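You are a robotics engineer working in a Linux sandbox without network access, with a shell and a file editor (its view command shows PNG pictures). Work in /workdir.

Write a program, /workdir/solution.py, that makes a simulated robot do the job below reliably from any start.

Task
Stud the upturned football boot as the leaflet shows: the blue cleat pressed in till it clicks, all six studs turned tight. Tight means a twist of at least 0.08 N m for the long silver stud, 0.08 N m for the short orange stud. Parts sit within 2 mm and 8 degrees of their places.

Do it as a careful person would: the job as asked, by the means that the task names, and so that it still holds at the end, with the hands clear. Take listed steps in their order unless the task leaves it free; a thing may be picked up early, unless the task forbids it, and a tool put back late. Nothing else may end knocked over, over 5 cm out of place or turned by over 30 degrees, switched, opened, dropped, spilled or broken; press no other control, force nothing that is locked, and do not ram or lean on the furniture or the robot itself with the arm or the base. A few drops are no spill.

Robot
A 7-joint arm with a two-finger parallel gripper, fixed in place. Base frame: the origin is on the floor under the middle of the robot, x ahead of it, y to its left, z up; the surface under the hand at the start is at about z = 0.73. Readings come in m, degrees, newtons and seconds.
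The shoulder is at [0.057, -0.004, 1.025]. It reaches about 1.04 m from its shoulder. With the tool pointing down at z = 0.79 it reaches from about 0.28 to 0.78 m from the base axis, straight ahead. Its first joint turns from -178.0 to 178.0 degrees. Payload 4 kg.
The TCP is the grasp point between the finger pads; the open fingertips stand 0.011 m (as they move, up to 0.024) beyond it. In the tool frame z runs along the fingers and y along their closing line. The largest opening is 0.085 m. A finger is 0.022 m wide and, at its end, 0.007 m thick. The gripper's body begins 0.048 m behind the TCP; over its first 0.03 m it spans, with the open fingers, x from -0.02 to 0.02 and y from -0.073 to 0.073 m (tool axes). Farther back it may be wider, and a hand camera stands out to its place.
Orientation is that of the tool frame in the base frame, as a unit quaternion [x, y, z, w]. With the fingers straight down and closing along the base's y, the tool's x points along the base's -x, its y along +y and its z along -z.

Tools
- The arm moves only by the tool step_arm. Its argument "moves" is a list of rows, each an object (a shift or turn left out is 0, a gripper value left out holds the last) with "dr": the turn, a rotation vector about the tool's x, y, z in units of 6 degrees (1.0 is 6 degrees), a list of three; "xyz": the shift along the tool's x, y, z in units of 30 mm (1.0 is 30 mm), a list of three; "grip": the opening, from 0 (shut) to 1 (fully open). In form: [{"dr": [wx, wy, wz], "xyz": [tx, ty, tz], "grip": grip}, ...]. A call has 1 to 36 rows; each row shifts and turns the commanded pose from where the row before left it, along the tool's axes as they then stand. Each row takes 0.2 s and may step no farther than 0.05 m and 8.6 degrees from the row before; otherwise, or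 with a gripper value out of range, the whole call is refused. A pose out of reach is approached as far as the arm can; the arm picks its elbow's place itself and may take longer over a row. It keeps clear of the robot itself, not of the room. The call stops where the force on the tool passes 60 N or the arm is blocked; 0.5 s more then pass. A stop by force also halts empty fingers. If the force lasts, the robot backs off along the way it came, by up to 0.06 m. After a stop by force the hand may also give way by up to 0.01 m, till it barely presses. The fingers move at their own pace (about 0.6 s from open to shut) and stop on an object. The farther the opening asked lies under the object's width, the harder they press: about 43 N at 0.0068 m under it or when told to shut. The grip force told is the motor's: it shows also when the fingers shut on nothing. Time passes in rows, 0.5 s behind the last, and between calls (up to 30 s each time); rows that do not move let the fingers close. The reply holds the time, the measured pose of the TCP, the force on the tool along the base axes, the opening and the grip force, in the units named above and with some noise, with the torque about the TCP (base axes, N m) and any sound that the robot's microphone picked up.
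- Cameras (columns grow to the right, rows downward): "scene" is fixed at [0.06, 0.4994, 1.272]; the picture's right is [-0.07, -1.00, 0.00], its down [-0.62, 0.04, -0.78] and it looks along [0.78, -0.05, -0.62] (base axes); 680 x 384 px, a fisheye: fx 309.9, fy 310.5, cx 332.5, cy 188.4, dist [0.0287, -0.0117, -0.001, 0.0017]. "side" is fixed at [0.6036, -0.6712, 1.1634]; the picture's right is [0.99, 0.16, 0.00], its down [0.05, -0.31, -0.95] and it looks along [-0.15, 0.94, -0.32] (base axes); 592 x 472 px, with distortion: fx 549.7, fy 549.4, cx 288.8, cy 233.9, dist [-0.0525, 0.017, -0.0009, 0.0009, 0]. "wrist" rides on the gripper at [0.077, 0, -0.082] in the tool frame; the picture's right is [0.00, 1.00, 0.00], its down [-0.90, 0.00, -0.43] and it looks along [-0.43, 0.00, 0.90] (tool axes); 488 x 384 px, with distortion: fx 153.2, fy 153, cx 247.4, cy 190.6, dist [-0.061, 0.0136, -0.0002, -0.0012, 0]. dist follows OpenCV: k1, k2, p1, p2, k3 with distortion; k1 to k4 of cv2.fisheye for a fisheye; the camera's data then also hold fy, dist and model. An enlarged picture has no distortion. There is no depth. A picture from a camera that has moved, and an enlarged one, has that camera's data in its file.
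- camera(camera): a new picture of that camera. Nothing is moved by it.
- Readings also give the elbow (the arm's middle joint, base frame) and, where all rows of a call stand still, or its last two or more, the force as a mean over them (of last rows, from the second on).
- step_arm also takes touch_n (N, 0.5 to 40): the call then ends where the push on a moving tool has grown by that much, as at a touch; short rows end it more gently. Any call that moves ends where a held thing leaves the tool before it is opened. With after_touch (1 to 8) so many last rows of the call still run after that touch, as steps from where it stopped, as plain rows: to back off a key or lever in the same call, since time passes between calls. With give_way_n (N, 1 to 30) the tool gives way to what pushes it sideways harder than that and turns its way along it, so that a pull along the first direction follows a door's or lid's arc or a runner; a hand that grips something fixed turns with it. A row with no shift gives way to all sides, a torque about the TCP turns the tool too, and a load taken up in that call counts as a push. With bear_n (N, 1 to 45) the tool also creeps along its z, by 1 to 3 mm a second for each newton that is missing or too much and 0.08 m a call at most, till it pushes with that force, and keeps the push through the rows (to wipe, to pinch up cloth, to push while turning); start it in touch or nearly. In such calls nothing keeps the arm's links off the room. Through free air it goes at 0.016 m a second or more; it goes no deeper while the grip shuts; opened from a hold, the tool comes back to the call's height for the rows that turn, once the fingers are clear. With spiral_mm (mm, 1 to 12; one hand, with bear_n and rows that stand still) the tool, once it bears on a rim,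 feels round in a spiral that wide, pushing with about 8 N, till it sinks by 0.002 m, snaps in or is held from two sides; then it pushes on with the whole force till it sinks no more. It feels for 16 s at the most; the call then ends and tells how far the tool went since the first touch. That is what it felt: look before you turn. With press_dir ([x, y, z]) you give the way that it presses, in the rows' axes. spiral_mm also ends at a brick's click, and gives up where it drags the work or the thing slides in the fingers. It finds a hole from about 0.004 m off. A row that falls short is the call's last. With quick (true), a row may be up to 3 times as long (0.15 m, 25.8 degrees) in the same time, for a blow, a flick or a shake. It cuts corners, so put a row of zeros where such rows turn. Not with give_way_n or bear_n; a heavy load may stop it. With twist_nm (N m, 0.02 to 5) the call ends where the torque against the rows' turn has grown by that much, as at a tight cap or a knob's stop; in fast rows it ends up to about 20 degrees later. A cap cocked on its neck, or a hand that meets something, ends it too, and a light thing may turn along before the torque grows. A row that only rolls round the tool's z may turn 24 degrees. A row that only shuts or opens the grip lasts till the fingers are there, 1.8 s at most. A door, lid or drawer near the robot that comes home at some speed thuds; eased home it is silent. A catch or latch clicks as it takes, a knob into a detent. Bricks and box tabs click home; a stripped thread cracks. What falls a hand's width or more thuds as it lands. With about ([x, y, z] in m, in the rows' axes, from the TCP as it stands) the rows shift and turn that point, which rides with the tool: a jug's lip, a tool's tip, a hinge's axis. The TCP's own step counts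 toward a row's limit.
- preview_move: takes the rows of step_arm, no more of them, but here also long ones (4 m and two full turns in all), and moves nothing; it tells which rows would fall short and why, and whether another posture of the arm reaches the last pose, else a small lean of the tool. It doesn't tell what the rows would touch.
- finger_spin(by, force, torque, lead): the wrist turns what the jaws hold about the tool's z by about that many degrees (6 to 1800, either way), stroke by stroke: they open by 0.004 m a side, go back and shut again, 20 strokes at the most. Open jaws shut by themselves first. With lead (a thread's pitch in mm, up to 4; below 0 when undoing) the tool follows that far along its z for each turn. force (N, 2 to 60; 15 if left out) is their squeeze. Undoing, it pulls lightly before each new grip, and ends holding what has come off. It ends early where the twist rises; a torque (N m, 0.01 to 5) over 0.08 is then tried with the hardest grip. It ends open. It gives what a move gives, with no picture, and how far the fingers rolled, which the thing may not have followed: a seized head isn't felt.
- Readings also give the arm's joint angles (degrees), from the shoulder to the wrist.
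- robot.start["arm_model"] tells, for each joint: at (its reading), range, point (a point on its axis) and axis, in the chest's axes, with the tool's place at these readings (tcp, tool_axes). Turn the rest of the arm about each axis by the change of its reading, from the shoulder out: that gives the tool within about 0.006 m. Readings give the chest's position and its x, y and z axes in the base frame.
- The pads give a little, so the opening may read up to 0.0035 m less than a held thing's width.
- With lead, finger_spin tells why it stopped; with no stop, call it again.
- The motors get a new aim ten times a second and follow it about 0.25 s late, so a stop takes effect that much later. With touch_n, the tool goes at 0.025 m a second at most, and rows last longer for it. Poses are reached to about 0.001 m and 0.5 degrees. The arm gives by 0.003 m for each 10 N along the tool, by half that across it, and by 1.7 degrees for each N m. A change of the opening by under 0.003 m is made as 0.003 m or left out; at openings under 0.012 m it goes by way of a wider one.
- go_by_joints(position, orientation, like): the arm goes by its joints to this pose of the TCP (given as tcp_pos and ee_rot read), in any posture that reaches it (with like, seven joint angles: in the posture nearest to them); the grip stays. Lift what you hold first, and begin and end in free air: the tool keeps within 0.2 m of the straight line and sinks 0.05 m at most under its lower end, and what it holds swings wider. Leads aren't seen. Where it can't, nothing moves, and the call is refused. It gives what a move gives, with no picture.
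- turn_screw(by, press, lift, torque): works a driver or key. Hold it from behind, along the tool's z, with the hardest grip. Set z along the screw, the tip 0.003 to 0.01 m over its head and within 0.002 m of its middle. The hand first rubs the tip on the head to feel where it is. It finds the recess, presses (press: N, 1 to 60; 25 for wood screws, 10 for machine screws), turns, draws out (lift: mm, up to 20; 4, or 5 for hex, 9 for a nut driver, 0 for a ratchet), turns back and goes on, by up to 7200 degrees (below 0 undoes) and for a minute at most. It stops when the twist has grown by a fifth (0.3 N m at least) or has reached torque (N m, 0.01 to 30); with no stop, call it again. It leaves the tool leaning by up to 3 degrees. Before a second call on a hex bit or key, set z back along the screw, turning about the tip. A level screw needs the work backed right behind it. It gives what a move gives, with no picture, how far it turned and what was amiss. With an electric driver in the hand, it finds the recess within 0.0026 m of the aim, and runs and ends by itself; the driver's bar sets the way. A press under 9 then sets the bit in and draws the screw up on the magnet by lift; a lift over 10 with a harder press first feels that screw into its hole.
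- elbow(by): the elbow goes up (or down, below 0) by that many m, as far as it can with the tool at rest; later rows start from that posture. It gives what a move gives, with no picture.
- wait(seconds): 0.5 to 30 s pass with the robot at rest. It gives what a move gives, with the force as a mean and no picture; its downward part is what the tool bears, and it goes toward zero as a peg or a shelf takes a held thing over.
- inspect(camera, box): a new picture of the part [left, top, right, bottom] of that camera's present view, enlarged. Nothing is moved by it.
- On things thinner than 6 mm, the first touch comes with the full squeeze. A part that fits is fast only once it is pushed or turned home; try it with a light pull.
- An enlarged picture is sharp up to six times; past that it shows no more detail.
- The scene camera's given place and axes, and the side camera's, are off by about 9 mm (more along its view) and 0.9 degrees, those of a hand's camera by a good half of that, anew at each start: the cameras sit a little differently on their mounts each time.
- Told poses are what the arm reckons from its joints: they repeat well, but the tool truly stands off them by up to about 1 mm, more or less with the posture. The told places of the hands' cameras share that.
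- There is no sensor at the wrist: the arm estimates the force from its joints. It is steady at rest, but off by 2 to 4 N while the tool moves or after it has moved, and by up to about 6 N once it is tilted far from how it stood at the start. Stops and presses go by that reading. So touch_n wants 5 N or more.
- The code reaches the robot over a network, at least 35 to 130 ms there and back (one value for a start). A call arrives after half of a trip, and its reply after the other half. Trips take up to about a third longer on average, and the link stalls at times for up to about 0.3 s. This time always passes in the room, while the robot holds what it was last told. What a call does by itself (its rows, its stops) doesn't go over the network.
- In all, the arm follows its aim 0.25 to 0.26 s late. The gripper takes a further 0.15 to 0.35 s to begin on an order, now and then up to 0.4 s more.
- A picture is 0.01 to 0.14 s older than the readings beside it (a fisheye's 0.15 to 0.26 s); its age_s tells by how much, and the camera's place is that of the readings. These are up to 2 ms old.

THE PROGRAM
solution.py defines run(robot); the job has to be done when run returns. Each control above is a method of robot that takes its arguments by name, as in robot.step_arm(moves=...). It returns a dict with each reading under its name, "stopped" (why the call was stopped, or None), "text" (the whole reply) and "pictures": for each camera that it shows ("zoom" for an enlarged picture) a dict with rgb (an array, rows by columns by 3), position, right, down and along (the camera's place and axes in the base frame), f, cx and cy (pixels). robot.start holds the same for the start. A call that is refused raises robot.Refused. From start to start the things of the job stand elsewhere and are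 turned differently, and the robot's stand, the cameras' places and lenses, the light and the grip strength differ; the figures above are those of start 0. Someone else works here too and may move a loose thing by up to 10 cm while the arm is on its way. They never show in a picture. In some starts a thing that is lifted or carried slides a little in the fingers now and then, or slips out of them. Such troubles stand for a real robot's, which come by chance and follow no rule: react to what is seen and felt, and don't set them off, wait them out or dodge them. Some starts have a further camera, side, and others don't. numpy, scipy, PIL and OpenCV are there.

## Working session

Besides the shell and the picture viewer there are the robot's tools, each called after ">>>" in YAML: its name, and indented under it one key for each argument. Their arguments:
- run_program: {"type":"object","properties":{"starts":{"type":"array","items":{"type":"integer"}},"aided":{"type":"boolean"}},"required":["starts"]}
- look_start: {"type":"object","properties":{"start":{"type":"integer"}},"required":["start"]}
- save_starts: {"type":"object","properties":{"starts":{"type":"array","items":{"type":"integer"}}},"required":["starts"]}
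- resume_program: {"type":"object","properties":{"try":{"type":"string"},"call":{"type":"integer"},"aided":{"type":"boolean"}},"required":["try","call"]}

Start 0 reads:
time_s: 0.0
tcp_pos: [0.4559, 0.06, 1.0498]
ee_rot: [0.0, 1.0, -0.001, 0.001]
wrist_force: [0.0, 0.0, 0.0]
wrist_torque: [0.0, 0.0, 0.0]
width: 0.0851
finger_force: 0.2
joint angles: [-37.2, 26.8, -69.6, 89.4, 25.4, 81.5, 145.8]
elbow: [0.2011, -0.119, 1.403]
chest position: [0.0, 0.0002, 1.0249]
chest axes: [[1.0, -0.0002, 0.0], [0.0002, 1.0, 0.0], [0.0, 0.0, 1.0]]
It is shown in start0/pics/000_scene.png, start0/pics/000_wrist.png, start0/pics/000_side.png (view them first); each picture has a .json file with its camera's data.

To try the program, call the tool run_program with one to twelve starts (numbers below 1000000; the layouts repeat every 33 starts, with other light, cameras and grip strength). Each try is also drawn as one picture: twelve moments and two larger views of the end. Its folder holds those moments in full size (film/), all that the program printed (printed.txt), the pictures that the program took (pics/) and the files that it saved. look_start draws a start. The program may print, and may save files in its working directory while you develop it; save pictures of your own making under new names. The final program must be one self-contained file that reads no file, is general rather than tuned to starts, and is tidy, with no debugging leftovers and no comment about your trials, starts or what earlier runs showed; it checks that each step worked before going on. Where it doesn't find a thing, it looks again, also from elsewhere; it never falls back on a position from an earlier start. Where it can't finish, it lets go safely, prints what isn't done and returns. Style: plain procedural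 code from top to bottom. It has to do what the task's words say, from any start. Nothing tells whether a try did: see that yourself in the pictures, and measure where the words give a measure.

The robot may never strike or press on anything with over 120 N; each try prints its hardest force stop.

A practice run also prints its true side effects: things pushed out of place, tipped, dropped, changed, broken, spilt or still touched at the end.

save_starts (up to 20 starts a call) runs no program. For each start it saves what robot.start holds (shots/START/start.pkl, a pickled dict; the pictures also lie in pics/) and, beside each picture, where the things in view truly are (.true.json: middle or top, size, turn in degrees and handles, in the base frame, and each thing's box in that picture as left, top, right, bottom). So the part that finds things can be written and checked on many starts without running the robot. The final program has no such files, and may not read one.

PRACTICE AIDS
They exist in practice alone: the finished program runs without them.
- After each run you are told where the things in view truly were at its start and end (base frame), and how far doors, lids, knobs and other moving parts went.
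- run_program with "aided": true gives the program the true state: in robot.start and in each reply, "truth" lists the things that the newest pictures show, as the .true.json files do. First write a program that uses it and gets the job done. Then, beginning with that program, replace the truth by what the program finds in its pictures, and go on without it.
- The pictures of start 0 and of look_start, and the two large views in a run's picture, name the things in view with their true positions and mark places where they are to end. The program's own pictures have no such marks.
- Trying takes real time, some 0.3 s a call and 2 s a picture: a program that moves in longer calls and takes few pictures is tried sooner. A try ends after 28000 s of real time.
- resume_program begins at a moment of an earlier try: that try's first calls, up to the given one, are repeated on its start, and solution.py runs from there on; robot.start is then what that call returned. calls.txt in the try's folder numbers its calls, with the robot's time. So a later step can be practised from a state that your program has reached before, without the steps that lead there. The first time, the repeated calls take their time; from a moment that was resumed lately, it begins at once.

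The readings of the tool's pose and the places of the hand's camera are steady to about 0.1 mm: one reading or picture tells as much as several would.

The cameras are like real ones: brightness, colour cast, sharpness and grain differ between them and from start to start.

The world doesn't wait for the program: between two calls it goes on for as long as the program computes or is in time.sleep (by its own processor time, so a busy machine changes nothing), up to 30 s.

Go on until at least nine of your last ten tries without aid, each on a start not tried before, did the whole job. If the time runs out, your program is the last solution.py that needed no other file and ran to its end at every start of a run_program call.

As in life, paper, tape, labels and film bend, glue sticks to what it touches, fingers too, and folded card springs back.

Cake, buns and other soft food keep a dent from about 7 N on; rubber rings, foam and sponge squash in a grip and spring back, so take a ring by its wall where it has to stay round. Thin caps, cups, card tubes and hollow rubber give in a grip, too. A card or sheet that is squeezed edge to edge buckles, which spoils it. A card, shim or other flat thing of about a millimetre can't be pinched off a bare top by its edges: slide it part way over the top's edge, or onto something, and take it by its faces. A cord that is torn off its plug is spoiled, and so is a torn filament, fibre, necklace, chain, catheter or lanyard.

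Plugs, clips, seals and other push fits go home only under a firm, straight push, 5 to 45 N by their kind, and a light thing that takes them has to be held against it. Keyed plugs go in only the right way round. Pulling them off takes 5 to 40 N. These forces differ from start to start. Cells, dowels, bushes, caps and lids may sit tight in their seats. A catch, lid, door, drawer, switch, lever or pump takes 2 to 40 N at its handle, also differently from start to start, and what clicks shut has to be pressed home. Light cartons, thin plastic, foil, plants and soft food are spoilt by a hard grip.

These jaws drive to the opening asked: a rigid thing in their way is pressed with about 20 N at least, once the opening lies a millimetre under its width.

```bash
cd /workdir; ls -laR . | head -50; for f in start0/pics/*.json; do echo $f; cat $f; echo; done; nproc; free -g; python3 -c "import cv2, numpy, scipy; print(cv2.__version__, numpy.__version__, scipy.__version__)"; pip list 2>/dev/null
```

```text
.:
total 16
drwxr-xr-x  4 agent agent 4096 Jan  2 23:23 .
drwxr-xr-x 22 root  root  4096 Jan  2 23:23 ..
drwxr-xr-x  2 agent agent 4096 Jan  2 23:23 pics
drwxr-xr-x  3 agent agent 4096 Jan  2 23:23 start0

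./pics:
total 8
drwxr-xr-x 2 agent agent 4096 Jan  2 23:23 .
drwxr-xr-x 4 agent agent 4096 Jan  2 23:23 ..

./start0:
total 12
drwxr-xr-x 3 agent agent 4096 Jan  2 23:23 .
drwxr-xr-x 4 agent agent 4096 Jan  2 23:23 ..
drwxr-xr-x 2 agent agent 4096 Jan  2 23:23 pics

./start0/pics:
total 1036
drwxr-xr-x 2 agent agent   4096 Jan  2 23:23 .
drwxr-xr-x 3 agent agent   4096 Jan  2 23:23 ..
-rw-r--r-- 1 agent agent    270 Jan  1  1970 000_scene.json
-rw-r--r-- 1 agent agent 323590 Jan  1  1970 000_scene.png
-rw-r--r-- 1 agent agent    275 Jan  1  1970 000_side.json
-rw-r--r-- 1 agent agent 398644 Jan  1  1970 000_side.png
-rw-r--r-- 1 agent agent    272 Jan  1  1970 000_wrist.json
-rw-r--r-- 1 agent agent 310153 Jan  1  1970 000_wrist.png
start0/pics/000_scene.json
{"position": [0.06, 0.4994, 1.272], "right": [-0.065, -0.9979, 0.0], "down": [-0.6199, 0.0404, -0.7836], "along": [0.782, -0.0509, -0.6212], "f": 309.9, "cx": 332.5, "cy": 188.4, "fy": 310.5, "dist": [0.0287, -0.0117, -0.001, 0.0017], "model": "fisheye", "age_s": 0.218}
start0/pics/000_side.json
{"position": [0.6036, -0.6712, 1.1634], "right": [0.9866, 0.1633, 0.0], "down": [0.0515, -0.3111, -0.949], "along": [-0.1549, 0.9363, -0.3153], "f": 549.7, "cx": 288.8, "cy": 233.9, "fy": 549.4, "dist": [-0.0525, 0.017, -0.0009, 0.0009, 0], "model": "radial", "age_s": 0.081}
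start0/pics/000_wrist.json
{"position": [0.3793, 0.0607, 1.131], "right": [0.0015, 1.0, -0.0009], "down": [0.9019, -0.001, 0.432], "along": [0.432, -0.0016, -0.9019], "f": 153.2, "cx": 247.4, "cy": 190.6, "fy": 153.0, "dist": [-0.061, 0.0136, -0.0002, -0.0012, 0], "model": "radial", "age_s": 0.033}
2
               total        used        free      shared  buff/cache   available
Mem:               3           0           3           0           0           3
Swap:              0           0           0
4.12.0 2.3.5 1.16.1
```

View /workdir/start0/pics/000_scene.png

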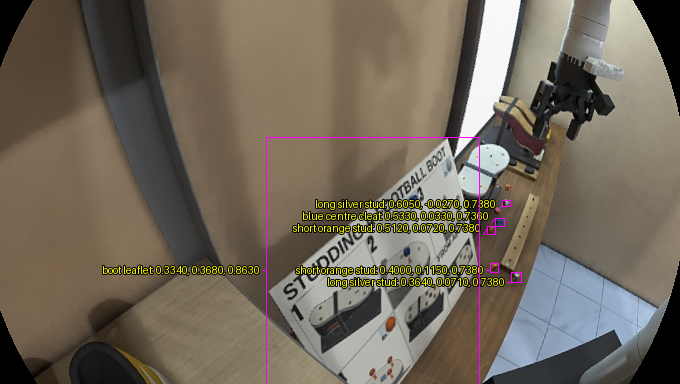

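View /workdir/start0/pics/000_wrist.png

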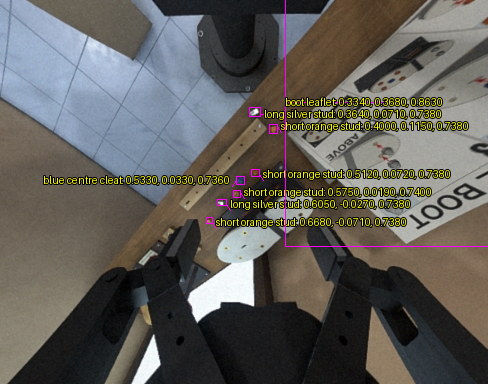

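View /workdir/start0/pics/000_side.png

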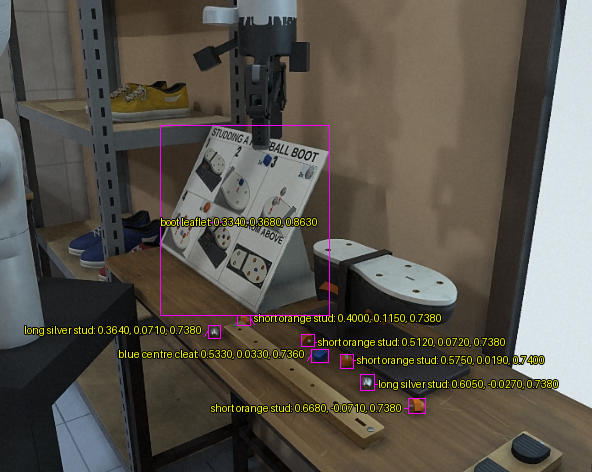

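>>> save_starts:
  starts: [0,1,2,3,4,5,6,7,8,9,10,11,12,13,14,15,16,17,18,19]

```text
shots/0: start.pkl, pics/000_scene.true.json, pics/000_wrist.true.json, pics/000_side.true.json
shots/1: start.pkl, pics/000_scene.true.json, pics/000_wrist.true.json, pics/000_side.true.json
shots/2: start.pkl, pics/000_scene.true.json, pics/000_wrist.true.json, pics/000_side.true.json
shots/3: start.pkl, pics/000_scene.true.json, pics/000_wrist.true.json, pics/000_side.true.json
shots/4: start.pkl, pics/000_scene.true.json, pics/000_wrist.true.json, pics/000_side.true.json
shots/5: start.pkl, pics/000_scene.true.json, pics/000_wrist.true.json, pics/000_side.true.json
shots/6: start.pkl, pics/000_scene.true.json, pics/000_wrist.true.json, pics/000_side.true.json
shots/7: start.pkl, pics/000_scene.true.json, pics/000_wrist.true.json, pics/000_side.true.json
shots/8: start.pkl, pics/000_scene.true.json, pics/000_wrist.true.json, pics/000_side.true.json
shots/9: start.pkl, pics/000_scene.true.json, pics/000_wrist.true.json, pics/000_side.true.json
shots/10: start.pkl, pics/000_scene.true.json, pics/000_wrist.true.json, pics/000_side.true.json
shots/11: start.pkl, pics/000_scene.true.json, pics/000_wrist.true.json, pics/000_side.true.json
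shots/12: start.pkl, pics/000_scene.true.json, pics/000_wrist.true.json, pics/000_side.true.json
shots/13: start.pkl, pics/000_scene.true.json, pics/000_wrist.true.json, pics/000_side.true.json
shots/14: start.pkl, pics/000_scene.true.json, pics/000_wrist.true.json, pics/000_side.true.json
shots/15: start.pkl, pics/000_scene.true.json, pics/000_wrist.true.json, pics/000_side.true.json
shots/16: start.pkl, pics/000_scene.true.json, pics/000_wrist.true.json, pics/000_side.true.json
shots/17: start.pkl, pics/000_scene.true.json, pics/000_wrist.true.json, pics/000_side.true.json
shots/18: start.pkl, pics/000_scene.true.json, pics/000_wrist.true.json, pics/000_side.true.json
shots/19: start.pkl, pics/000_scene.true.json, pics/000_wrist.true.json, pics/000_side.true.json
```

>>> save_starts:
  starts: [20,21,22,23,24,25,26,27,28,29,30,31,32]

```text
shots/20: start.pkl, pics/000_scene.true.json, pics/000_wrist.true.json, pics/000_side.true.json
shots/21: start.pkl, pics/000_scene.true.json, pics/000_wrist.true.json, pics/000_side.true.json
shots/22: start.pkl, pics/000_scene.true.json, pics/000_wrist.true.json, pics/000_side.true.json
shots/23: start.pkl, pics/000_scene.true.json, pics/000_wrist.true.json, pics/000_side.true.json
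shots/24: start.pkl, pics/000_scene.true.json, pics/000_wrist.true.json, pics/000_side.true.json
shots/25: start.pkl, pics/000_scene.true.json, pics/000_wrist.true.json, pics/000_side.true.json
shots/26: start.pkl, pics/000_scene.true.json, pics/000_wrist.true.json, pics/000_side.true.json
shots/27: start.pkl, pics/000_scene.true.json, pics/000_wrist.true.json, pics/000_side.true.json
shots/28: start.pkl, pics/000_scene.true.json, pics/000_wrist.true.json, pics/000_side.true.json
shots/29: start.pkl, pics/000_scene.true.json, pics/000_wrist.true.json, pics/000_side.true.json
shots/30: start.pkl, pics/000_scene.true.json, pics/000_wrist.true.json, pics/000_side.true.json
shots/31: start.pkl, pics/000_scene.true.json, pics/000_wrist.true.json, pics/000_side.true.json
shots/32: start.pkl, pics/000_scene.true.json, pics/000_wrist.true.json, pics/000_side.true.json
```

```bash
cd /workdir; ls shots/0 shots/0/pics; for f in shots/0/pics/*.true.json; do echo $f; cat $f; echo; done; python3 -c "
import pickle
d=pickle.load(open('shots/0/start.pkl','rb'))
for k,v in d.items():
    if k=='pictures':
        for c,p in v.items(): print(c,{a:(b if a!='rgb' else b.shape) for a,b in p.items()})
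    else: print(k,repr(v))
"
```

```text
shots/0:
pics
start.pkl

shots/0/pics:
000_scene.json
000_scene.png
000_scene.true.json
000_side.json
000_side.png
000_side.true.json
000_wrist.json
000_wrist.png
000_wrist.true.json
shots/0/pics/000_scene.true.json
{"time_s": 0.0, "things": [{"name": "blue centre cleat", "centre": [0.533, 0.033, 0.736], "size": [0.021, 0.012, 0.019], "yaw": 62.0, "tilt": 90, "foot_top_z": [0.73, 0.742], "box": [495, 218, 504, 226]}, {"name": "long silver stud", "centre": [0.364, 0.071, 0.738], "size": [0.016, 0.018, 0.025], "yaw": -160.0, "tilt": 90, "foot_top_z": [0.726, 0.75], "box": [511, 272, 521, 282]}, {"name": "long silver stud", "centre": [0.605, -0.027, 0.738], "size": [0.016, 0.018, 0.025], "yaw": -90.0, "tilt": 90, "foot_top_z": [0.73, 0.746], "box": [502, 200, 510, 206]}, {"name": "short orange stud", "centre": [0.4, 0.115, 0.738], "size": [0.016, 0.018, 0.02], "yaw": 12.0, "tilt": 90, "foot_top_z": [0.73, 0.746], "box": [490, 263, 498, 272]}, {"name": "short orange stud", "centre": [0.668, -0.071, 0.738], "size": [0.016, 0.018, 0.02], "yaw": 13.0, "tilt": 90, "foot_top_z": [0.73, 0.746]}, {"name": "short orange stud", "centre": [0.575, 0.019, 0.74], "size": [0.016, 0.018, 0.02], "yaw": -156.0, "tilt": 180, "foot_top_z": [0.73, 0.75]}, {"name": "short orange stud", "centre": [0.512, 0.072, 0.738], "size": [0.016, 0.018, 0.02], "yaw": 119.0, "tilt": 90, "foot_top_z": [0.73, 0.746], "box": [487, 226, 495, 234]}, {"name": "boot leaflet", "centre": [0.334, 0.368, 0.863], "size": [0.42, 0.193, 0.265], "yaw": -45.0, "tilt": 0, "foot_top_z": [0.73, 0.995], "box": [266, 137, 479, 407]}]}
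shots/0/pics/000_side.true.json
{"time_s": 0.0, "things": [{"name": "blue centre cleat", "centre": [0.533, 0.033, 0.736], "size": [0.021, 0.012, 0.019], "yaw": 62.0, "tilt": 90, "foot_top_z": [0.73, 0.742], "box": [311, 349, 328, 362]}, {"name": "long silver stud", "centre": [0.364, 0.071, 0.738], "size": [0.016, 0.018, 0.025], "yaw": -160.0, "tilt": 90, "foot_top_z": [0.726, 0.75], "box": [208, 325, 220, 338]}, {"name": "long silver stud", "centre": [0.605, -0.027, 0.738], "size": [0.016, 0.018, 0.025], "yaw": -90.0, "tilt": 90, "foot_top_z": [0.73, 0.746], "box": [360, 374, 374, 390]}, {"name": "short orange stud", "centre": [0.4, 0.115, 0.738], "size": [0.016, 0.018, 0.02], "yaw": 12.0, "tilt": 90, "foot_top_z": [0.73, 0.746], "box": [237, 315, 250, 325]}, {"name": "short orange stud", "centre": [0.668, -0.071, 0.738], "size": [0.016, 0.018, 0.02], "yaw": 13.0, "tilt": 90, "foot_top_z": [0.73, 0.746], "box": [408, 398, 425, 413]}, {"name": "short orange stud", "centre": [0.575, 0.019, 0.74], "size": [0.016, 0.018, 0.02], "yaw": -156.0, "tilt": 180, "foot_top_z": [0.73, 0.75], "box": [340, 354, 353, 368]}, {"name": "short orange stud", "centre": [0.512, 0.072, 0.738], "size": [0.016, 0.018, 0.02], "yaw": 119.0, "tilt": 90, "foot_top_z": [0.73, 0.746], "box": [301, 334, 314, 346]}, {"name": "boot leaflet", "centre": [0.334, 0.368, 0.863], "size": [0.42, 0.193, 0.265], "yaw": -45.0, "tilt": 0, "foot_top_z": [0.73, 0.995], "box": [160, 125, 329, 315]}]}
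shots/0/pics/000_wrist.true.json
{"time_s": 0.0, "things": [{"name": "blue centre cleat", "centre": [0.533, 0.033, 0.736], "size": [0.021, 0.012, 0.019], "yaw": 62.0, "tilt": 90, "foot_top_z": [0.73, 0.742], "box": [236, 176, 244, 184]}, {"name": "long silver stud", "centre": [0.364, 0.071, 0.738], "size": [0.016, 0.018, 0.025], "yaw": -160.0, "tilt": 90, "foot_top_z": [0.726, 0.75], "box": [249, 107, 260, 116]}, {"name": "long silver stud", "centre": [0.605, -0.027, 0.738], "size": [0.016, 0.018, 0.025], "yaw": -90.0, "tilt": 90, "foot_top_z": [0.73, 0.746], "box": [217, 199, 226, 205]}, {"name": "short orange stud", "centre": [0.4, 0.115, 0.738], "size": [0.016, 0.018, 0.02], "yaw": 12.0, "tilt": 90, "foot_top_z": [0.73, 0.746], "box": [269, 124, 277, 133]}, {"name": "short orange stud", "centre": [0.668, -0.071, 0.738], "size": [0.016, 0.018, 0.02], "yaw": 13.0, "tilt": 90, "foot_top_z": [0.73, 0.746], "box": [206, 217, 212, 223]}, {"name": "short orange stud", "centre": [0.575, 0.019, 0.74], "size": [0.016, 0.018, 0.02], "yaw": -156.0, "tilt": 180, "foot_top_z": [0.73, 0.75], "box": [233, 190, 240, 197]}, {"name": "short orange stud", "centre": [0.512, 0.072, 0.738], "size": [0.016, 0.018, 0.02], "yaw": 119.0, "tilt": 90, "foot_top_z": [0.73, 0.746], "box": [251, 169, 259, 176]}, {"name": "boot leaflet", "centre": [0.334, 0.368, 0.863], "size": [0.42, 0.193, 0.265], "yaw": -45.0, "tilt": 0, "foot_top_z": [0.73, 0.995], "box": [285, -22, 516, 246]}]}
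stopped None
text 'time_s: 0.0\ntcp_pos: [0.4559, 0.06, 1.0498]\nee_rot: [0.0, 1.0, -0.001, 0.001]\nwrist_force: [0.0, 0.0, 0.0]\nwrist_torque: [0.0, 0.0, 0.0]\nwidth: 0.0851\nfinger_force: 0.2\njoint angles: [-37.2, 26.8, -69.6, 89.4, 25.4, 81.5, 145.8]\nelbow: [0.2011, -0.119, 1.403]\nchest position: [0.0, 0.0002, 1.0249]\nchest axes: [[1.0, -0.0002, 0.0], [0.0002, 1.0, 0.0], [0.0, 0.0, 1.0]]'
time_s 0.0
tcp_pos [0.4559, 0.06, 1.0498]
ee_rot [0.0, 1.0, -0.001, 0.001]
wrist_force [0.0, 0.0, 0.0]
wrist_torque [0.0, 0.0, 0.0]
width 0.0851
finger_force 0.2
joint angles [-37.2, 26.8, -69.6, 89.4, 25.4, 81.5, 145.8]
elbow [0.2011, -0.119, 1.403]
chest position [0.0, 0.0002, 1.0249]
chest axes [[1.0, -0.0002, 0.0], [0.0002, 1.0, 0.0], [0.0, 0.0, 1.0]]
scene {'position': array([0.06  , 0.4994, 1.272 ]), 'right': array([-0.065 , -0.9979,  0.    ]), 'down': array([-0.6199,  0.0404, -0.7836]), 'along': array([ 0.782 , -0.0509, -0.6212]), 'f': 309.9, 'cx': 332.5, 'cy': 188.4, 'fy': 310.5, 'dist': array([ 0.0287, -0.0117, -0.001 ,  0.0017]), 'model': 'fisheye', 'age_s': 0.218, 'rgb': (384, 680, 3)}
wrist {'position': array([0.3793, 0.0607, 1.131 ]), 'right': array([ 1.5e-03,  1.0e+00, -9.0e-04]), 'down': array([ 0.9019, -0.001 ,  0.432 ]), 'along': array([ 0.432 , -0.0016, -0.9019]), 'f': 153.2, 'cx': 247.4, 'cy': 190.6, 'fy': 153.0, 'dist': array([-0.061 ,  0.0136, -0.0002, -0.0012,  0.    ]), 'model': 'radial', 'age_s': 0.033, 'rgb': (384, 488, 3)}
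side {'position': array([ 0.6036, -0.6712,  1.1634]), 'right': array([0.9866, 0.1633, 0.    ]), 'down': array([ 0.0515, -0.3111, -0.949 ]), 'along': array([-0.1549,  0.9363, -0.3153]), 'f': 549.7, 'cx': 288.8, 'cy': 233.9, 'fy': 549.4, 'dist': array([-0.0525,  0.017 , -0.0009,  0.0009,  0.    ]), 'model': 'radial', 'age_s': 0.081, 'rgb': (472, 592, 3)}
arm_model {'at': [-37.19, 26.83, -69.56, 89.35, 25.44, 81.51, 145.83], 'range': [[-175.0, 175.0], [-126.0, 126.0], [-175.0, 175.0], [2.0, 145.0], [-175.0, 175.0], [-117.0, 117.0], [-175.0, 175.0]], 'point': [[0.06, 0.0, -0.1284], [0.0567, -0.0043, 0.0], [0.1285, -0.0668, 0.1877], [0.2013, -0.1192, 0.3782], [0.369, 0.0015, 0.3501], [0.4556, 0.0605, 0.3345], [0.4558, 0.0603, 0.167]], 'axis': [[0.0, 0.0, 1.0], [0.6045, 0.7966, 0.0], [-0.3596, 0.2728, -0.8923], [-0.4551, 0.7836, 0.423], [-0.8186, -0.555, 0.1475], [-0.5614, 0.8275, -0.0021], [-0.0014, 0.0016, 1.0]], 'slides': [False, False, False, False, False, False, False], 'tcp': [0.456, 0.0601, 0.025], 'tool_axes': [[-1.0, 0.0002, -0.0014], [0.0002, 1.0, -0.0016], [0.0014, -0.0016, -1.0]]}
```

```bash
cd /workdir; cat > /tmp/sum.py <<'E'
import json,glob,pickle,numpy as np
for s in range(33):
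    d=pickle.load(open(f'shots/{s}/start.pkl','rb'))
    T={}
    for f in glob.glob(f'shots/{s}/pics/*.true.json'):
        for t in json.load(open(f))['things']:
            T[(t['name'],tuple(t.get('centre',t.get('top',[]))))]=t
    print('==',s,d['tcp_pos'],d['ee_rot'],list(d['pictures']), 'f',d['pictures']['wrist']['f'], d['chest position'], d['joint angles'])
    for k,t in sorted(T.items()): print('   ',t['name'],t.get('centre'),t['size'],t['yaw'],t['tilt'],t['foot_top_z'])
E
python3 /tmp/sum.py | head -170
```

```text
== 0 [0.4559, 0.06, 1.0498] [0.0, 1.0, -0.001, 0.001] ['scene', 'wrist', 'side'] f 153.2 [0.0, 0.0002, 1.0249] [-37.2, 26.8, -69.6, 89.4, 25.4, 81.5, 145.8]
    blue centre cleat [0.533, 0.033, 0.736] [0.021, 0.012, 0.019] 62.0 90 [0.73, 0.742]
    boot leaflet [0.334, 0.368, 0.863] [0.42, 0.193, 0.265] -45.0 0 [0.73, 0.995]
    long silver stud [0.364, 0.071, 0.738] [0.016, 0.018, 0.025] -160.0 90 [0.726, 0.75]
    long silver stud [0.605, -0.027, 0.738] [0.016, 0.018, 0.025] -90.0 90 [0.73, 0.746]
    short orange stud [0.4, 0.115, 0.738] [0.016, 0.018, 0.02] 12.0 90 [0.73, 0.746]
    short orange stud [0.512, 0.072, 0.738] [0.016, 0.018, 0.02] 119.0 90 [0.73, 0.746]
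    short orange stud [0.575, 0.019, 0.74] [0.016, 0.018, 0.02] -156.0 180 [0.73, 0.75]
    short orange stud [0.668, -0.071, 0.738] [0.016, 0.018, 0.02] 13.0 90 [0.73, 0.746]
== 1 [0.3392, 0.3108, 1.1047] [0.0, 1.0, 0.0, 0.0] ['scene', 'wrist', 'side'] f 153.2 [0.0001, 0.0, 1.0248] [47.6, 14.3, -0.4, 79.0, 0.1, 86.6, 132.0]
    blue centre cleat [0.664, -0.043, 0.736] [0.021, 0.012, 0.019] -74.0 90 [0.73, 0.742]
    boot leaflet [0.309, 0.465, 0.863] [0.42, 0.193, 0.265] -44.0 0 [0.73, 0.995]
    long silver stud [0.281, 0.218, 0.738] [0.016, 0.018, 0.025] -111.0 90 [0.73, 0.746]
    long silver stud [0.33, 0.185, 0.738] [0.016, 0.018, 0.025] -166.0 90 [0.73, 0.746]
    short orange stud [0.364, 0.117, 0.738] [0.016, 0.018, 0.02] 151.0 90 [0.73, 0.746]
    short orange stud [0.471, 0.175, 0.738] [0.016, 0.018, 0.02] 99.0 90 [0.73, 0.746]
    short orange stud [0.599, 0.031, 0.738] [0.016, 0.018, 0.02] -13.0 90 [0.73, 0.746]
    short orange stud [0.601, -0.073, 0.738] [0.016, 0.018, 0.02] -20.0 90 [0.73, 0.746]
== 2 [0.4578, 0.046, 1.0845] [0.0, 1.0, -0.002, 0.001] ['scene', 'wrist', 'side'] f 153.2 [-0.0001, 0.0, 1.0247] [-38.3, 24.3, -67.9, 84.1, 22.7, 86.5, 150.9]
    blue centre cleat [0.527, -0.543, 0.736] [0.021, 0.012, 0.019] 95.0 90 [0.73, 0.742]
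    boot leaflet [0.553, 0.067, 0.863] [0.42, 0.193, 0.265] -94.0 0 [0.73, 0.995]
    long silver stud [0.459, -0.26, 0.738] [0.016, 0.018, 0.025] -129.0 92 [0.726, 0.75]
    long silver stud [0.529, -0.186, 0.738] [0.016, 0.018, 0.025] -59.0 90 [0.73, 0.746]
    short orange stud [0.487, -0.37, 0.75] [0.016, 0.018, 0.02] 99.0 0 [0.74, 0.76]
    short orange stud [0.526, -0.391, 0.738] [0.016, 0.018, 0.02] 8.0 90 [0.73, 0.746]
    short orange stud [0.552, -0.439, 0.738] [0.016, 0.018, 0.02] -55.0 90 [0.73, 0.746]
    short orange stud [0.577, -0.257, 0.738] [0.016, 0.018, 0.02] 56.0 90 [0.73, 0.746]
    yellow sneaker [0.61, 0.449, 1.038] [0.224, 0.084, 0.081] -180.0 0 [0.997, 1.079]
== 3 [0.4458, -0.3094, 1.0886] [0.0, 1.0, 0.0, 0.0] ['scene', 'wrist', 'side'] f 153.2 [0.0001, -0.0, 1.0249] [-25.6, 25.8, 22.9, 66.5, -9.8, 89.4, -133.4]
    blue centre cleat [0.583, 0.012, 0.736] [0.021, 0.012, 0.019] -64.0 90 [0.73, 0.742]
    long silver stud [0.545, 0.053, 0.738] [0.016, 0.018, 0.025] -147.0 90 [0.73, 0.746]
    long silver stud [0.708, -0.058, 0.738] [0.016, 0.018, 0.025] 70.0 90 [0.73, 0.746]
    short orange stud [0.379, 0.108, 0.738] [0.016, 0.018, 0.02] 64.0 90 [0.73, 0.746]
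    short orange stud [0.466, 0.025, 0.738] [0.016, 0.018, 0.02] -57.0 90 [0.73, 0.746]
    short orange stud [0.514, -0.042, 0.738] [0.016, 0.018, 0.02] -71.0 90 [0.73, 0.746]
    short orange stud [0.726, -0.089, 0.738] [0.016, 0.018, 0.02] -19.0 90 [0.73, 0.746]
== 4 [0.3042, 0.3446, 1.0843] [0.0, 1.0, 0.0, 0.0] ['scene', 'wrist', 'side'] f 153.2 [-0.0001, 0.0001, 1.0249] [54.4, 15.2, -0.1, 81.6, 0.0, 83.2, 125.5]
    blue centre cleat [0.452, 0.029, 0.736] [0.021, 0.012, 0.019] -115.0 90 [0.73, 0.742]
    boot leaflet [0.38, 0.384, 0.863] [0.42, 0.193, 0.265] -45.0 0 [0.73, 0.995]
    long silver stud [0.543, 0.113, 0.738] [0.016, 0.018, 0.025] -94.0 90 [0.73, 0.746]
    long silver stud [0.688, -0.085, 0.738] [0.016, 0.018, 0.025] 124.0 90 [0.73, 0.746]
    short orange stud [0.401, 0.19, 0.738] [0.016, 0.018, 0.02] -51.0 90 [0.73, 0.746]
    short orange stud [0.477, 0.137, 0.738] [0.016, 0.018, 0.02] 169.0 90 [0.73, 0.746]
    short orange stud [0.583, 0.071, 0.738] [0.016, 0.018, 0.02] 134.0 90 [0.73, 0.746]
    short orange stud [0.608, 0.004, 0.739] [0.016, 0.018, 0.02] 74.0 122 [0.724, 0.755]
    yellow sneaker [0.078, 0.643, 1.038] [0.224, 0.084, 0.081] -135.0 0 [0.997, 1.079]
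== 5 [0.4346, 0.15, 1.1264] [0.0, 1.0, 0.0, 0.0] ['scene', 'wrist', 'side'] f 153.2 [0.0002, 0.0, 1.025] [-7.5, 16.1, -40.7, 76.8, 10.4, 90.8, 148.1]
    blue centre cleat [0.675, -0.036, 0.736] [0.021, 0.012, 0.019] 142.0 90 [0.73, 0.742]
    boot leaflet [0.449, 0.296, 0.863] [0.42, 0.193, 0.265] -46.0 0 [0.73, 0.995]
    long silver stud [0.622, -0.126, 0.738] [0.016, 0.018, 0.025] 78.0 90 [0.73, 0.746]
    long silver stud [0.686, -0.177, 0.738] [0.016, 0.018, 0.025] -25.0 90 [0.73, 0.746]
    short orange stud [0.444, 0.057, 0.738] [0.016, 0.018, 0.02] -149.0 90 [0.73, 0.746]
    short orange stud [0.529, -0.038, 0.738] [0.016, 0.018, 0.02] 179.0 90 [0.73, 0.746]
    short orange stud [0.568, -0.083, 0.738] [0.016, 0.018, 0.02] 146.0 90 [0.73, 0.746]
    short orange stud [0.587, 0.063, 0.738] [0.016, 0.018, 0.02] 120.0 90 [0.73, 0.746]
== 6 [0.2973, 0.3567, 1.0928] [0.0, 1.0, 0.0, 0.0] ['scene', 'wrist', 'side'] f 153.2 [0.0, -0.0001, 1.0248] [57.0, 15.8, 1.0, 79.2, -0.3, 84.9, 124.0]
    blue centre cleat [0.546, 0.08, 0.736] [0.021, 0.012, 0.019] 21.0 90 [0.73, 0.742]
    boot leaflet [0.347, 0.414, 0.863] [0.42, 0.193, 0.265] -46.0 0 [0.73, 0.995]
    long silver stud [0.341, 0.167, 0.738] [0.016, 0.018, 0.025] -36.0 90 [0.73, 0.746]
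    long silver stud [0.638, -0.032, 0.738] [0.016, 0.018, 0.025] 87.0 90 [0.726, 0.75]
    short orange stud [0.4, 0.085, 0.738] [0.016, 0.018, 0.02] -137.0 90 [0.73, 0.746]
    short orange stud [0.598, 0.046, 0.738] [0.016, 0.018, 0.02] 7.0 90 [0.73, 0.746]
    short orange stud [0.629, -0.114, 0.738] [0.016, 0.018, 0.02] -125.0 90 [0.73, 0.746]
    short orange stud [0.659, -0.006, 0.738] [0.016, 0.018, 0.02] 130.0 90 [0.73, 0.746]
    yellow sneaker [0.043, 0.678, 1.038] [0.224, 0.084, 0.081] -135.0 0 [0.997, 1.079]
== 7 [0.4596, 0.0237, 1.084] [0.004, 1.0, 0.0, 0.001] ['scene', 'wrist', 'side'] f 153.2 [-0.0002, -0.0001, 1.0248] [-41.9, 24.8, -68.9, 84.2, 23.1, 86.6, 153.2]
    blue centre cleat [0.73, -0.033, 0.736] [0.021, 0.012, 0.019] 97.0 90 [0.73, 0.742]
    long silver stud [0.461, 0.229, 0.738] [0.016, 0.018, 0.025] -97.0 90 [0.73, 0.746]
    long silver stud [0.565, 0.164, 0.738] [0.016, 0.018, 0.025] 23.0 90 [0.73, 0.746]
    short orange stud [0.375, 0.172, 0.738] [0.016, 0.018, 0.02] -40.0 90 [0.73, 0.746]
    short orange stud [0.529, 0.14, 0.738] [0.016, 0.018, 0.02] 120.0 90 [0.73, 0.746]
    short orange stud [0.572, 0.086, 0.738] [0.016, 0.018, 0.02] -64.0 90 [0.73, 0.746]
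    short orange stud [0.652, 0.07, 0.738] [0.016, 0.018, 0.02] 96.0 90 [0.73, 0.746]
== 8 [0.4332, -0.2629, 1.0685] [0.0, 1.0, 0.0, 0.0] ['scene', 'wrist', 'side'] f 153.2 [-0.0002, -0.0, 1.0246] [-15.9, 21.1, 29.2, 78.3, -10.2, 83.2, -135.3]
    blue centre cleat [0.487, 0.152, 0.736] [0.021, 0.012, 0.019] -65.0 90 [0.73, 0.742]
    long silver stud [0.468, 0.025, 0.738] [0.016, 0.018, 0.025] 43.0 90 [0.73, 0.746]
    long silver stud [0.53, 0.113, 0.738] [0.016, 0.018, 0.025] -100.0 90 [0.73, 0.746]
    short orange stud [0.388, 0.139, 0.738] [0.016, 0.018, 0.02] 75.0 90 [0.73, 0.746]
    short orange stud [0.594, 0.025, 0.738] [0.016, 0.018, 0.02] -161.0 90 [0.73, 0.746]
    short orange stud [0.607, -0.134, 0.738] [0.016, 0.018, 0.02] -116.0 90 [0.73, 0.746]
    short orange stud [0.664, -0.146, 0.738] [0.016, 0.018, 0.02] 74.0 90 [0.73, 0.746]
== 9 [0.459, -0.0284, 1.0589] [0.0, 1.0, 0.0, 0.001] ['scene', 'wrist', 'side'] f 153.2 [0.0001, -0.0, 1.0249] [122.5, -42.5, 81.9, 91.2, 42.3, 94.5, 140.7]
    black heel tip [0.701, -0.091, 0.745] [0.034, 0.034, 0.02] 45.0 0 [0.735, 0.755]
    black heel tip [0.747, -0.045, 0.745] [0.034, 0.034, 0.02] 45.0 0 [0.735, 0.755]
    blue centre cleat [0.728, 0.052, 0.736] [0.021, 0.012, 0.019] 63.0 90 [0.73, 0.742]
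    long silver stud [0.486, 0.119, 0.738] [0.016, 0.018, 0.025] -148.0 90 [0.73, 0.746]
    long silver stud [0.552, 0.062, 0.738] [0.016, 0.018, 0.025] -151.0 90 [0.73, 0.746]
    short orange stud [0.317, 0.25, 0.738] [0.016, 0.018, 0.02] -135.0 90 [0.73, 0.746]
    short orange stud [0.441, 0.059, 0.738] [0.016, 0.018, 0.02] 21.0 90 [0.73, 0.746]
    short orange stud [0.551, -0.068, 0.738] [0.016, 0.018, 0.02] -107.0 90 [0.73, 0.746]
    short orange stud [0.637, -0.014, 0.738] [0.016, 0.018, 0.02] 1.0 90 [0.73, 0.746]
    worn heel tip [0.792, -0.167, 0.87] [0.034, 0.034, 0.02] 45.0 0 [0.86, 0.88]
== 10 [0.372, -0.0576, 1.138] [0.0, 1.0, 0.0, 0.001] ['scene', 'wrist', 'side'] f 153.2 [0.0, 0.0001, 1.0248] [-129.1, -35.5, -64.8, 87.9, -33.2, 106.0, -121.1]
    blue centre cleat [0.518, 0.128, 0.736] [0.021, 0.012, 0.019] -152.0 90 [0.73, 0.742]
    long silver stud [0.375, 0.129, 0.738] [0.016, 0.018, 0.025] -89.0 90 [0.726, 0.75]
    long silver stud [0.53, 0.065, 0.738] [0.016, 0.018, 0.025] 35.0 90 [0.73, 0.746]
    short orange stud [0.392, 0.219, 0.738] [0.016, 0.018, 0.02] 172.0 90 [0.73, 0.746]
    short orange stud [0.468, 0.126, 0.738] [0.016, 0.018, 0.02] -79.0 90 [0.73, 0.746]
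    short orange stud [0.572, 0.081, 0.738] [0.016, 0.018, 0.02] 23.0 90 [0.73, 0.746]
    short orange stud [0.675, -0.082, 0.738] [0.016, 0.018, 0.02] 16.0 90 [0.73, 0.746]
== 11 [0.4365, 0.3221, 1.0566] [0.0, 1.0, -0.002, 0.0] ['scene', 'wrist', 'side'] f 153.2 [0.0, -0.0002, 1.0247] [39.2, 26.0, -2.1, 70.7, 1.0, 83.4, 138.8]
    blue centre cleat [0.62, 0.094, 0.736] [0.021, 0.012, 0.019] 133.0 90 [0.73, 0.742]
    boot leaflet [0.431, 0.437, 0.863] [0.42, 0.193, 0.265] -45.0 0 [0.73, 0.995]
    long silver stud [0.436, 0.189, 0.738] [0.016, 0.018, 0.025] -62.0 90 [0.73, 0.746]
    long silver stud [0.484, 0.201, 0.738] [0.016, 0.018, 0.025] -135.0 90 [0.73, 0.746]
    short orange stud [0.484, 0.094, 0.738] [0.016, 0.018, 0.02] 101.0 90 [0.73, 0.746]
    short orange stud [0.57, 0.13, 0.738] [0.016, 0.018, 0.02] -98.0 90 [0.73, 0.746]
    short orange stud [0.658, 0.049, 0.738] [0.016, 0.018, 0.02] -172.0 90 [0.73, 0.746]
    short orange stud [0.709, 0.002, 0.738] [0.016, 0.018, 0.02] -21.0 90 [0.73, 0.746]
== 12 [0.3692, 0.0726, 1.1329] [0.0, 1.0, 0.0, 0.0] ['scene', 'wrist', 'side'] f 153.2 [-0.0001, 0.0002, 1.0248] [118.0, -25.8, 72.2, 91.7, 24.6, 96.0, 135.1]
    blue centre cleat [0.661, 0.053, 0.736] [0.021, 0.012, 0.019] -9.0 90 [0.73, 0.742]
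    long silver stud [0.439, 0.128, 0.738] [0.016, 0.018, 0.025] -59.0 90 [0.73, 0.746]
    long silver stud [0.485, 0.088, 0.738] [0.016, 0.018, 0.025] -147.0 90 [0.73, 0.746]
    short orange stud [0.442, 0.225, 0.738] [0.016, 0.018, 0.02] 46.0 90 [0.73, 0.746]
    short orange stud [0.524, 0.161, 0.738] [0.016, 0.018, 0.02] 65.0 90 [0.73, 0.746]
    short orange stud [0.685, -0.058, 0.738] [0.016, 0.018, 0.02] 75.0 90 [0.73, 0.746]
    short orange stud [0.735, -0.004, 0.738] [0.016, 0.018, 0.02] -126.0 90 [0.73, 0.746]
== 13 [0.4585, 0.0366, 1.0584] [0.0, 1.0, 0.0, 0.0] ['scene', 'wrist', 'side'] f 153.2 [-0.0, -0.0001, 1.0248] [-40.8, 26.6, -70.1, 88.1, 25.1, 82.9, 149.6]
    blue centre cleat [0.697, 0.079, 0.736] [0.021, 0.012, 0.019] -78.0 90 [0.73, 0.742]
    long silver stud [0.428, 0.228, 0.738] [0.016, 0.018, 0.025] 113.0 90 [0.73, 0.746]
    long silver stud [0.432, 0.292, 0.738] [0.016, 0.018, 0.025] -128.0 90 [0.73, 0.746]
    short orange stud [0.444, 0.175, 0.738] [0.016, 0.018, 0.02] 148.0 90 [0.73, 0.746]
    short orange stud [0.519, 0.269, 0.738] [0.016, 0.018, 0.02] -179.0 90 [0.73, 0.746]
    short orange stud [0.654, 0.124, 0.738] [0.016, 0.018, 0.02] 7.0 90 [0.73, 0.746]
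    short orange stud [0.688, -0.063, 0.738] [0.016, 0.018, 0.02] -107.0 90 [0.73, 0.746]
== 14 [0.2454, 0.3891, 1.0478] [-0.001, 1.0, 0.001, 0.0] ['scene', 'wrist', 'side'] f 153.2 [0.0, -0.0002, 1.0249] [64.0, 17.2, -0.4, 85.6, 0.1, 77.2, 115.6]
    blue centre cleat [0.615, 0.076, 0.736] [0.021, 0.012, 0.019] -124.0 90 [0.73, 0.742]
    boot leaflet [0.471, 0.509, 0.863] [0.42, 0.193, 0.265] -49.0 0 [0.73, 0.995]
    long silver stud [0.556, 0.144, 0.738] [0.016, 0.018, 0.025] 14.0 90 [0.73, 0.746]
    long silver stud [0.651, 0.05, 0.738] [0.016, 0.018, 0.025] -51.0 90 [0.73, 0.746]
    short orange stud [0.468, 0.296, 0.738] [0.016, 0.018, 0.02] 97.0 90 [0.73, 0.746]
    short orange stud [0.702, 0.171, 0.738] [0.016, 0.018, 0.02] 60.0 90 [0.73, 0.746]
    short orange stud [0.719, -0.023, 0.738] [0.016, 0.018, 0.02] -133.0 90 [0.73, 0.746]
    short orange stud [0.733, 0.026, 0.738] [0.016, 0.018, 0.02] 155.0 90 [0.73, 0.746]
    yellow sneaker [0.149, 0.784, 1.038] [0.224, 0.084, 0.081] -135.0 0 [0.997, 1.079]
== 15 [0.423, 0.1054, 1.0734] [0.0, 1.0, 0.0, 0.0] ['scene', 'wrist', 'side'] f 153.2 [0.0, 0.0, 1.0248] [-32.7, 20.8, -68.0, 89.6, 19.4, 82.8, 143.5]
    blue centre cleat [0.461, 0.031, 0.736] [0.021, 0.012, 0.019] -151.0 90 [0.73, 0.742]
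    boot leaflet [0.298, 0.386, 0.863] [0.42, 0.193, 0.265] -48.0 0 [0.73, 0.995]
    long silver stud [0.514, 0.137, 0.738] [0.016, 0.018, 0.025] -103.0 90 [0.73, 0.746]
    long silver stud [0.567, -0.062, 0.738] [0.016, 0.018, 0.025] 133.0 90 [0.73, 0.746]
    short orange stud [0.354, 0.138, 0.738] [0.016, 0.018, 0.02] 47.0 90 [0.73, 0.746]
    short orange stud [0.538, 0.097, 0.738] [0.016, 0.018, 0.02] -74.0 90 [0.73, 0.746]
    short orange stud [0.591, 0.087, 0.738] [0.016, 0.018, 0.02] 128.0 90 [0.73, 0.746]
    short orange stud [0.639, -0.145, 0.738] [0.016, 0.018, 0.02] 150.0 90 [0.73, 0.746]
== 16 [-0.0507, 0.3728, 1.075] [0.0, 1.0, 0.0, 0.0] ['scene', 'wrist', 'side'] f 153.2 [-0.0, -0.0, 1.0247] [71.9, 15.6, -45.4, 87.8, 11.2, 81.2, 62.1]
    blue centre cleat [0.333, 0.464, 0.736] [0.021, 0.012, 0.019] -142.0 90 [0.73, 0.742]
    boot leaflet [-0.116, 0.517, 0.863] [0.42, 0.193, 0.265] -2.0 0 [0.73, 0.995]
    long silver stud [0.201, 0.476, 0.738] [0.016, 0.018, 0.025] 66.0 90 [0.73, 0.746]
    long silver stud [0.249, 0.357, 0.738] [0.016, 0.018, 0.025] -83.0 104 [0.727, 0.749]
    short orange stud [0.128, 0.46, 0.738] [0.016, 0.018, 0.02] -89.0 90 [0.73, 0.746]
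    short orange stud [0.224, 0.439, 0.738] [0.016, 0.018, 0.02] -114.0 90 [0.73, 0.746]
    short orange stud [0.495, 0.415, 0.738] [0.016, 0.018, 0.02] -170.0 90 [0.73, 0.746]
    short orange stud [0.502, 0.349, 0.738] [0.016, 0.018, 0.02] -105.0 90 [0.73, 0.746]
== 17 [0.3692, -0.2598, 1.1509] [0.0, 1.0, 0.0, 0.0] ['scene', 'wrist', 'side'] f 153.2 [0.0, 0.0, 1.0248] [-28.1, 12.3, 16.2, 73.5, -3.4, 94.6, -136.3]
    blue centre cleat [0.532, 0.084, 0.736] [0.021, 0.012, 0.019] -31.0 90 [0.73, 0.742]
    long silver stud [0.491, -0.012, 0.738] [0.016, 0.018, 0.025] -22.0 90 [0.73, 0.746]
    long silver stud [0.68, -0.024, 0.738] [0.016, 0.018, 0.025] -120.0 90 [0.73, 0.746]
    short orange stud [0.392, 0.128, 0.738] [0.016, 0.018, 0.02] 32.0 90 [0.73, 0.746]
    short orange stud [0.518, 0.135, 0.738] [0.016, 0.018, 0.02] 19.0 90 [0.73, 0.746]
    short orange stud [0.642, -0.002, 0.738] [0.016, 0.018, 0.02] -102.0 90 [0.73, 0.746]
    short orange stud [0.686, -0.111, 0.738] [0.016, 0.018, 0.02] 54.0 90 [0.73, 0.746]
== 18 [0.4435, -0.0167, 1.1354] [0.001, 1.0, 0.0, 0.0] ['scene', 'wrist', 'side'] f 153.2 [-0.0, 0.0, 1.0247] [121.4, -33.3, 82.9, 81.2, 33.7, 101.3, 147.4]
    blue centre cleat [0.63, 0.113, 0.736] [0.021, 0.012, 0.019] 171.0 90 [0.73, 0.742]
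    long silver stud [0.441, 0.217, 0.738] [0.016, 0.018, 0.025] -99.0 90 [0.73, 0.746]
    long silver stud [0.771, 0.023, 0.738] [0.016, 0.018, 0.025] 67.0 90 [0.73, 0.746]
    short orange stud [0.571, 0.251, 0.738] [0.016, 0.018, 0.02] -62.0 90 [0.73, 0.746]
    short orange stud [0.613, 0.035, 0.738] [0.016, 0.018, 0.02] 175.0 90 [0.73, 0.746]
    short orange stud [0.725, 0.06, 0.738] [0.016, 0.018, 0.02] 9.0 90 [0.73, 0.746]
    short orange stud [0.793, -0.03, 0.738] [0.016, 0.018, 0.02] -56.0 90 [0.73, 0.746]
== 19 [0.4339, 0.0251, 1.0655] [0.0, 1.0, 0.0, 0.001] ['scene', 'wrist', 'side'] f 153.2 [0.0, 0.0001, 1.0248] [124.9, -36.6, 82.5, 94.4, 36.3, 90.9, 136.5]Traceback (most recent call last):
  File "/tmp/sum.py", line 9, in <module>
    for k,t in sorted(T.items()): print('   ',t['name'],t.get('centre'),t['size'],t['yaw'],t['tilt'],t['foot_top_z'])
                                  ~~~~~^^^^^^^^^^^^^^^^^^^^^^^^^^^^^^^^^^^^^^^^^^^^^^^^^^^^^^^^^^^^^^^^^^^^^^^^^^^^^^
BrokenPipeError: [Errno 32] Broken pipe
```

```bash
cd /workdir; mkdir -p v; python3 -c "
import cv2,numpy as np
for cam in ['side','wrist','scene']:
  for k in range(3):
    ims=[cv2.imread(f'shots/{s}/pics/000_{cam}.png') for s in range(k*12,min(33,k*12+12))]
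    for i,im in enumerate(ims): cv2.putText(im,str(k*12+i),(5,25),0,0.9,(0,255,0),2)
    while len(ims)<12: ims.append(ims[0]*0)
    cv2.imwrite(f'v/{cam}{k}.png',np.vstack([np.hstack(ims[i*4:i*4+4]) for i in range(3)]))
"
```

```text
(no output)
```

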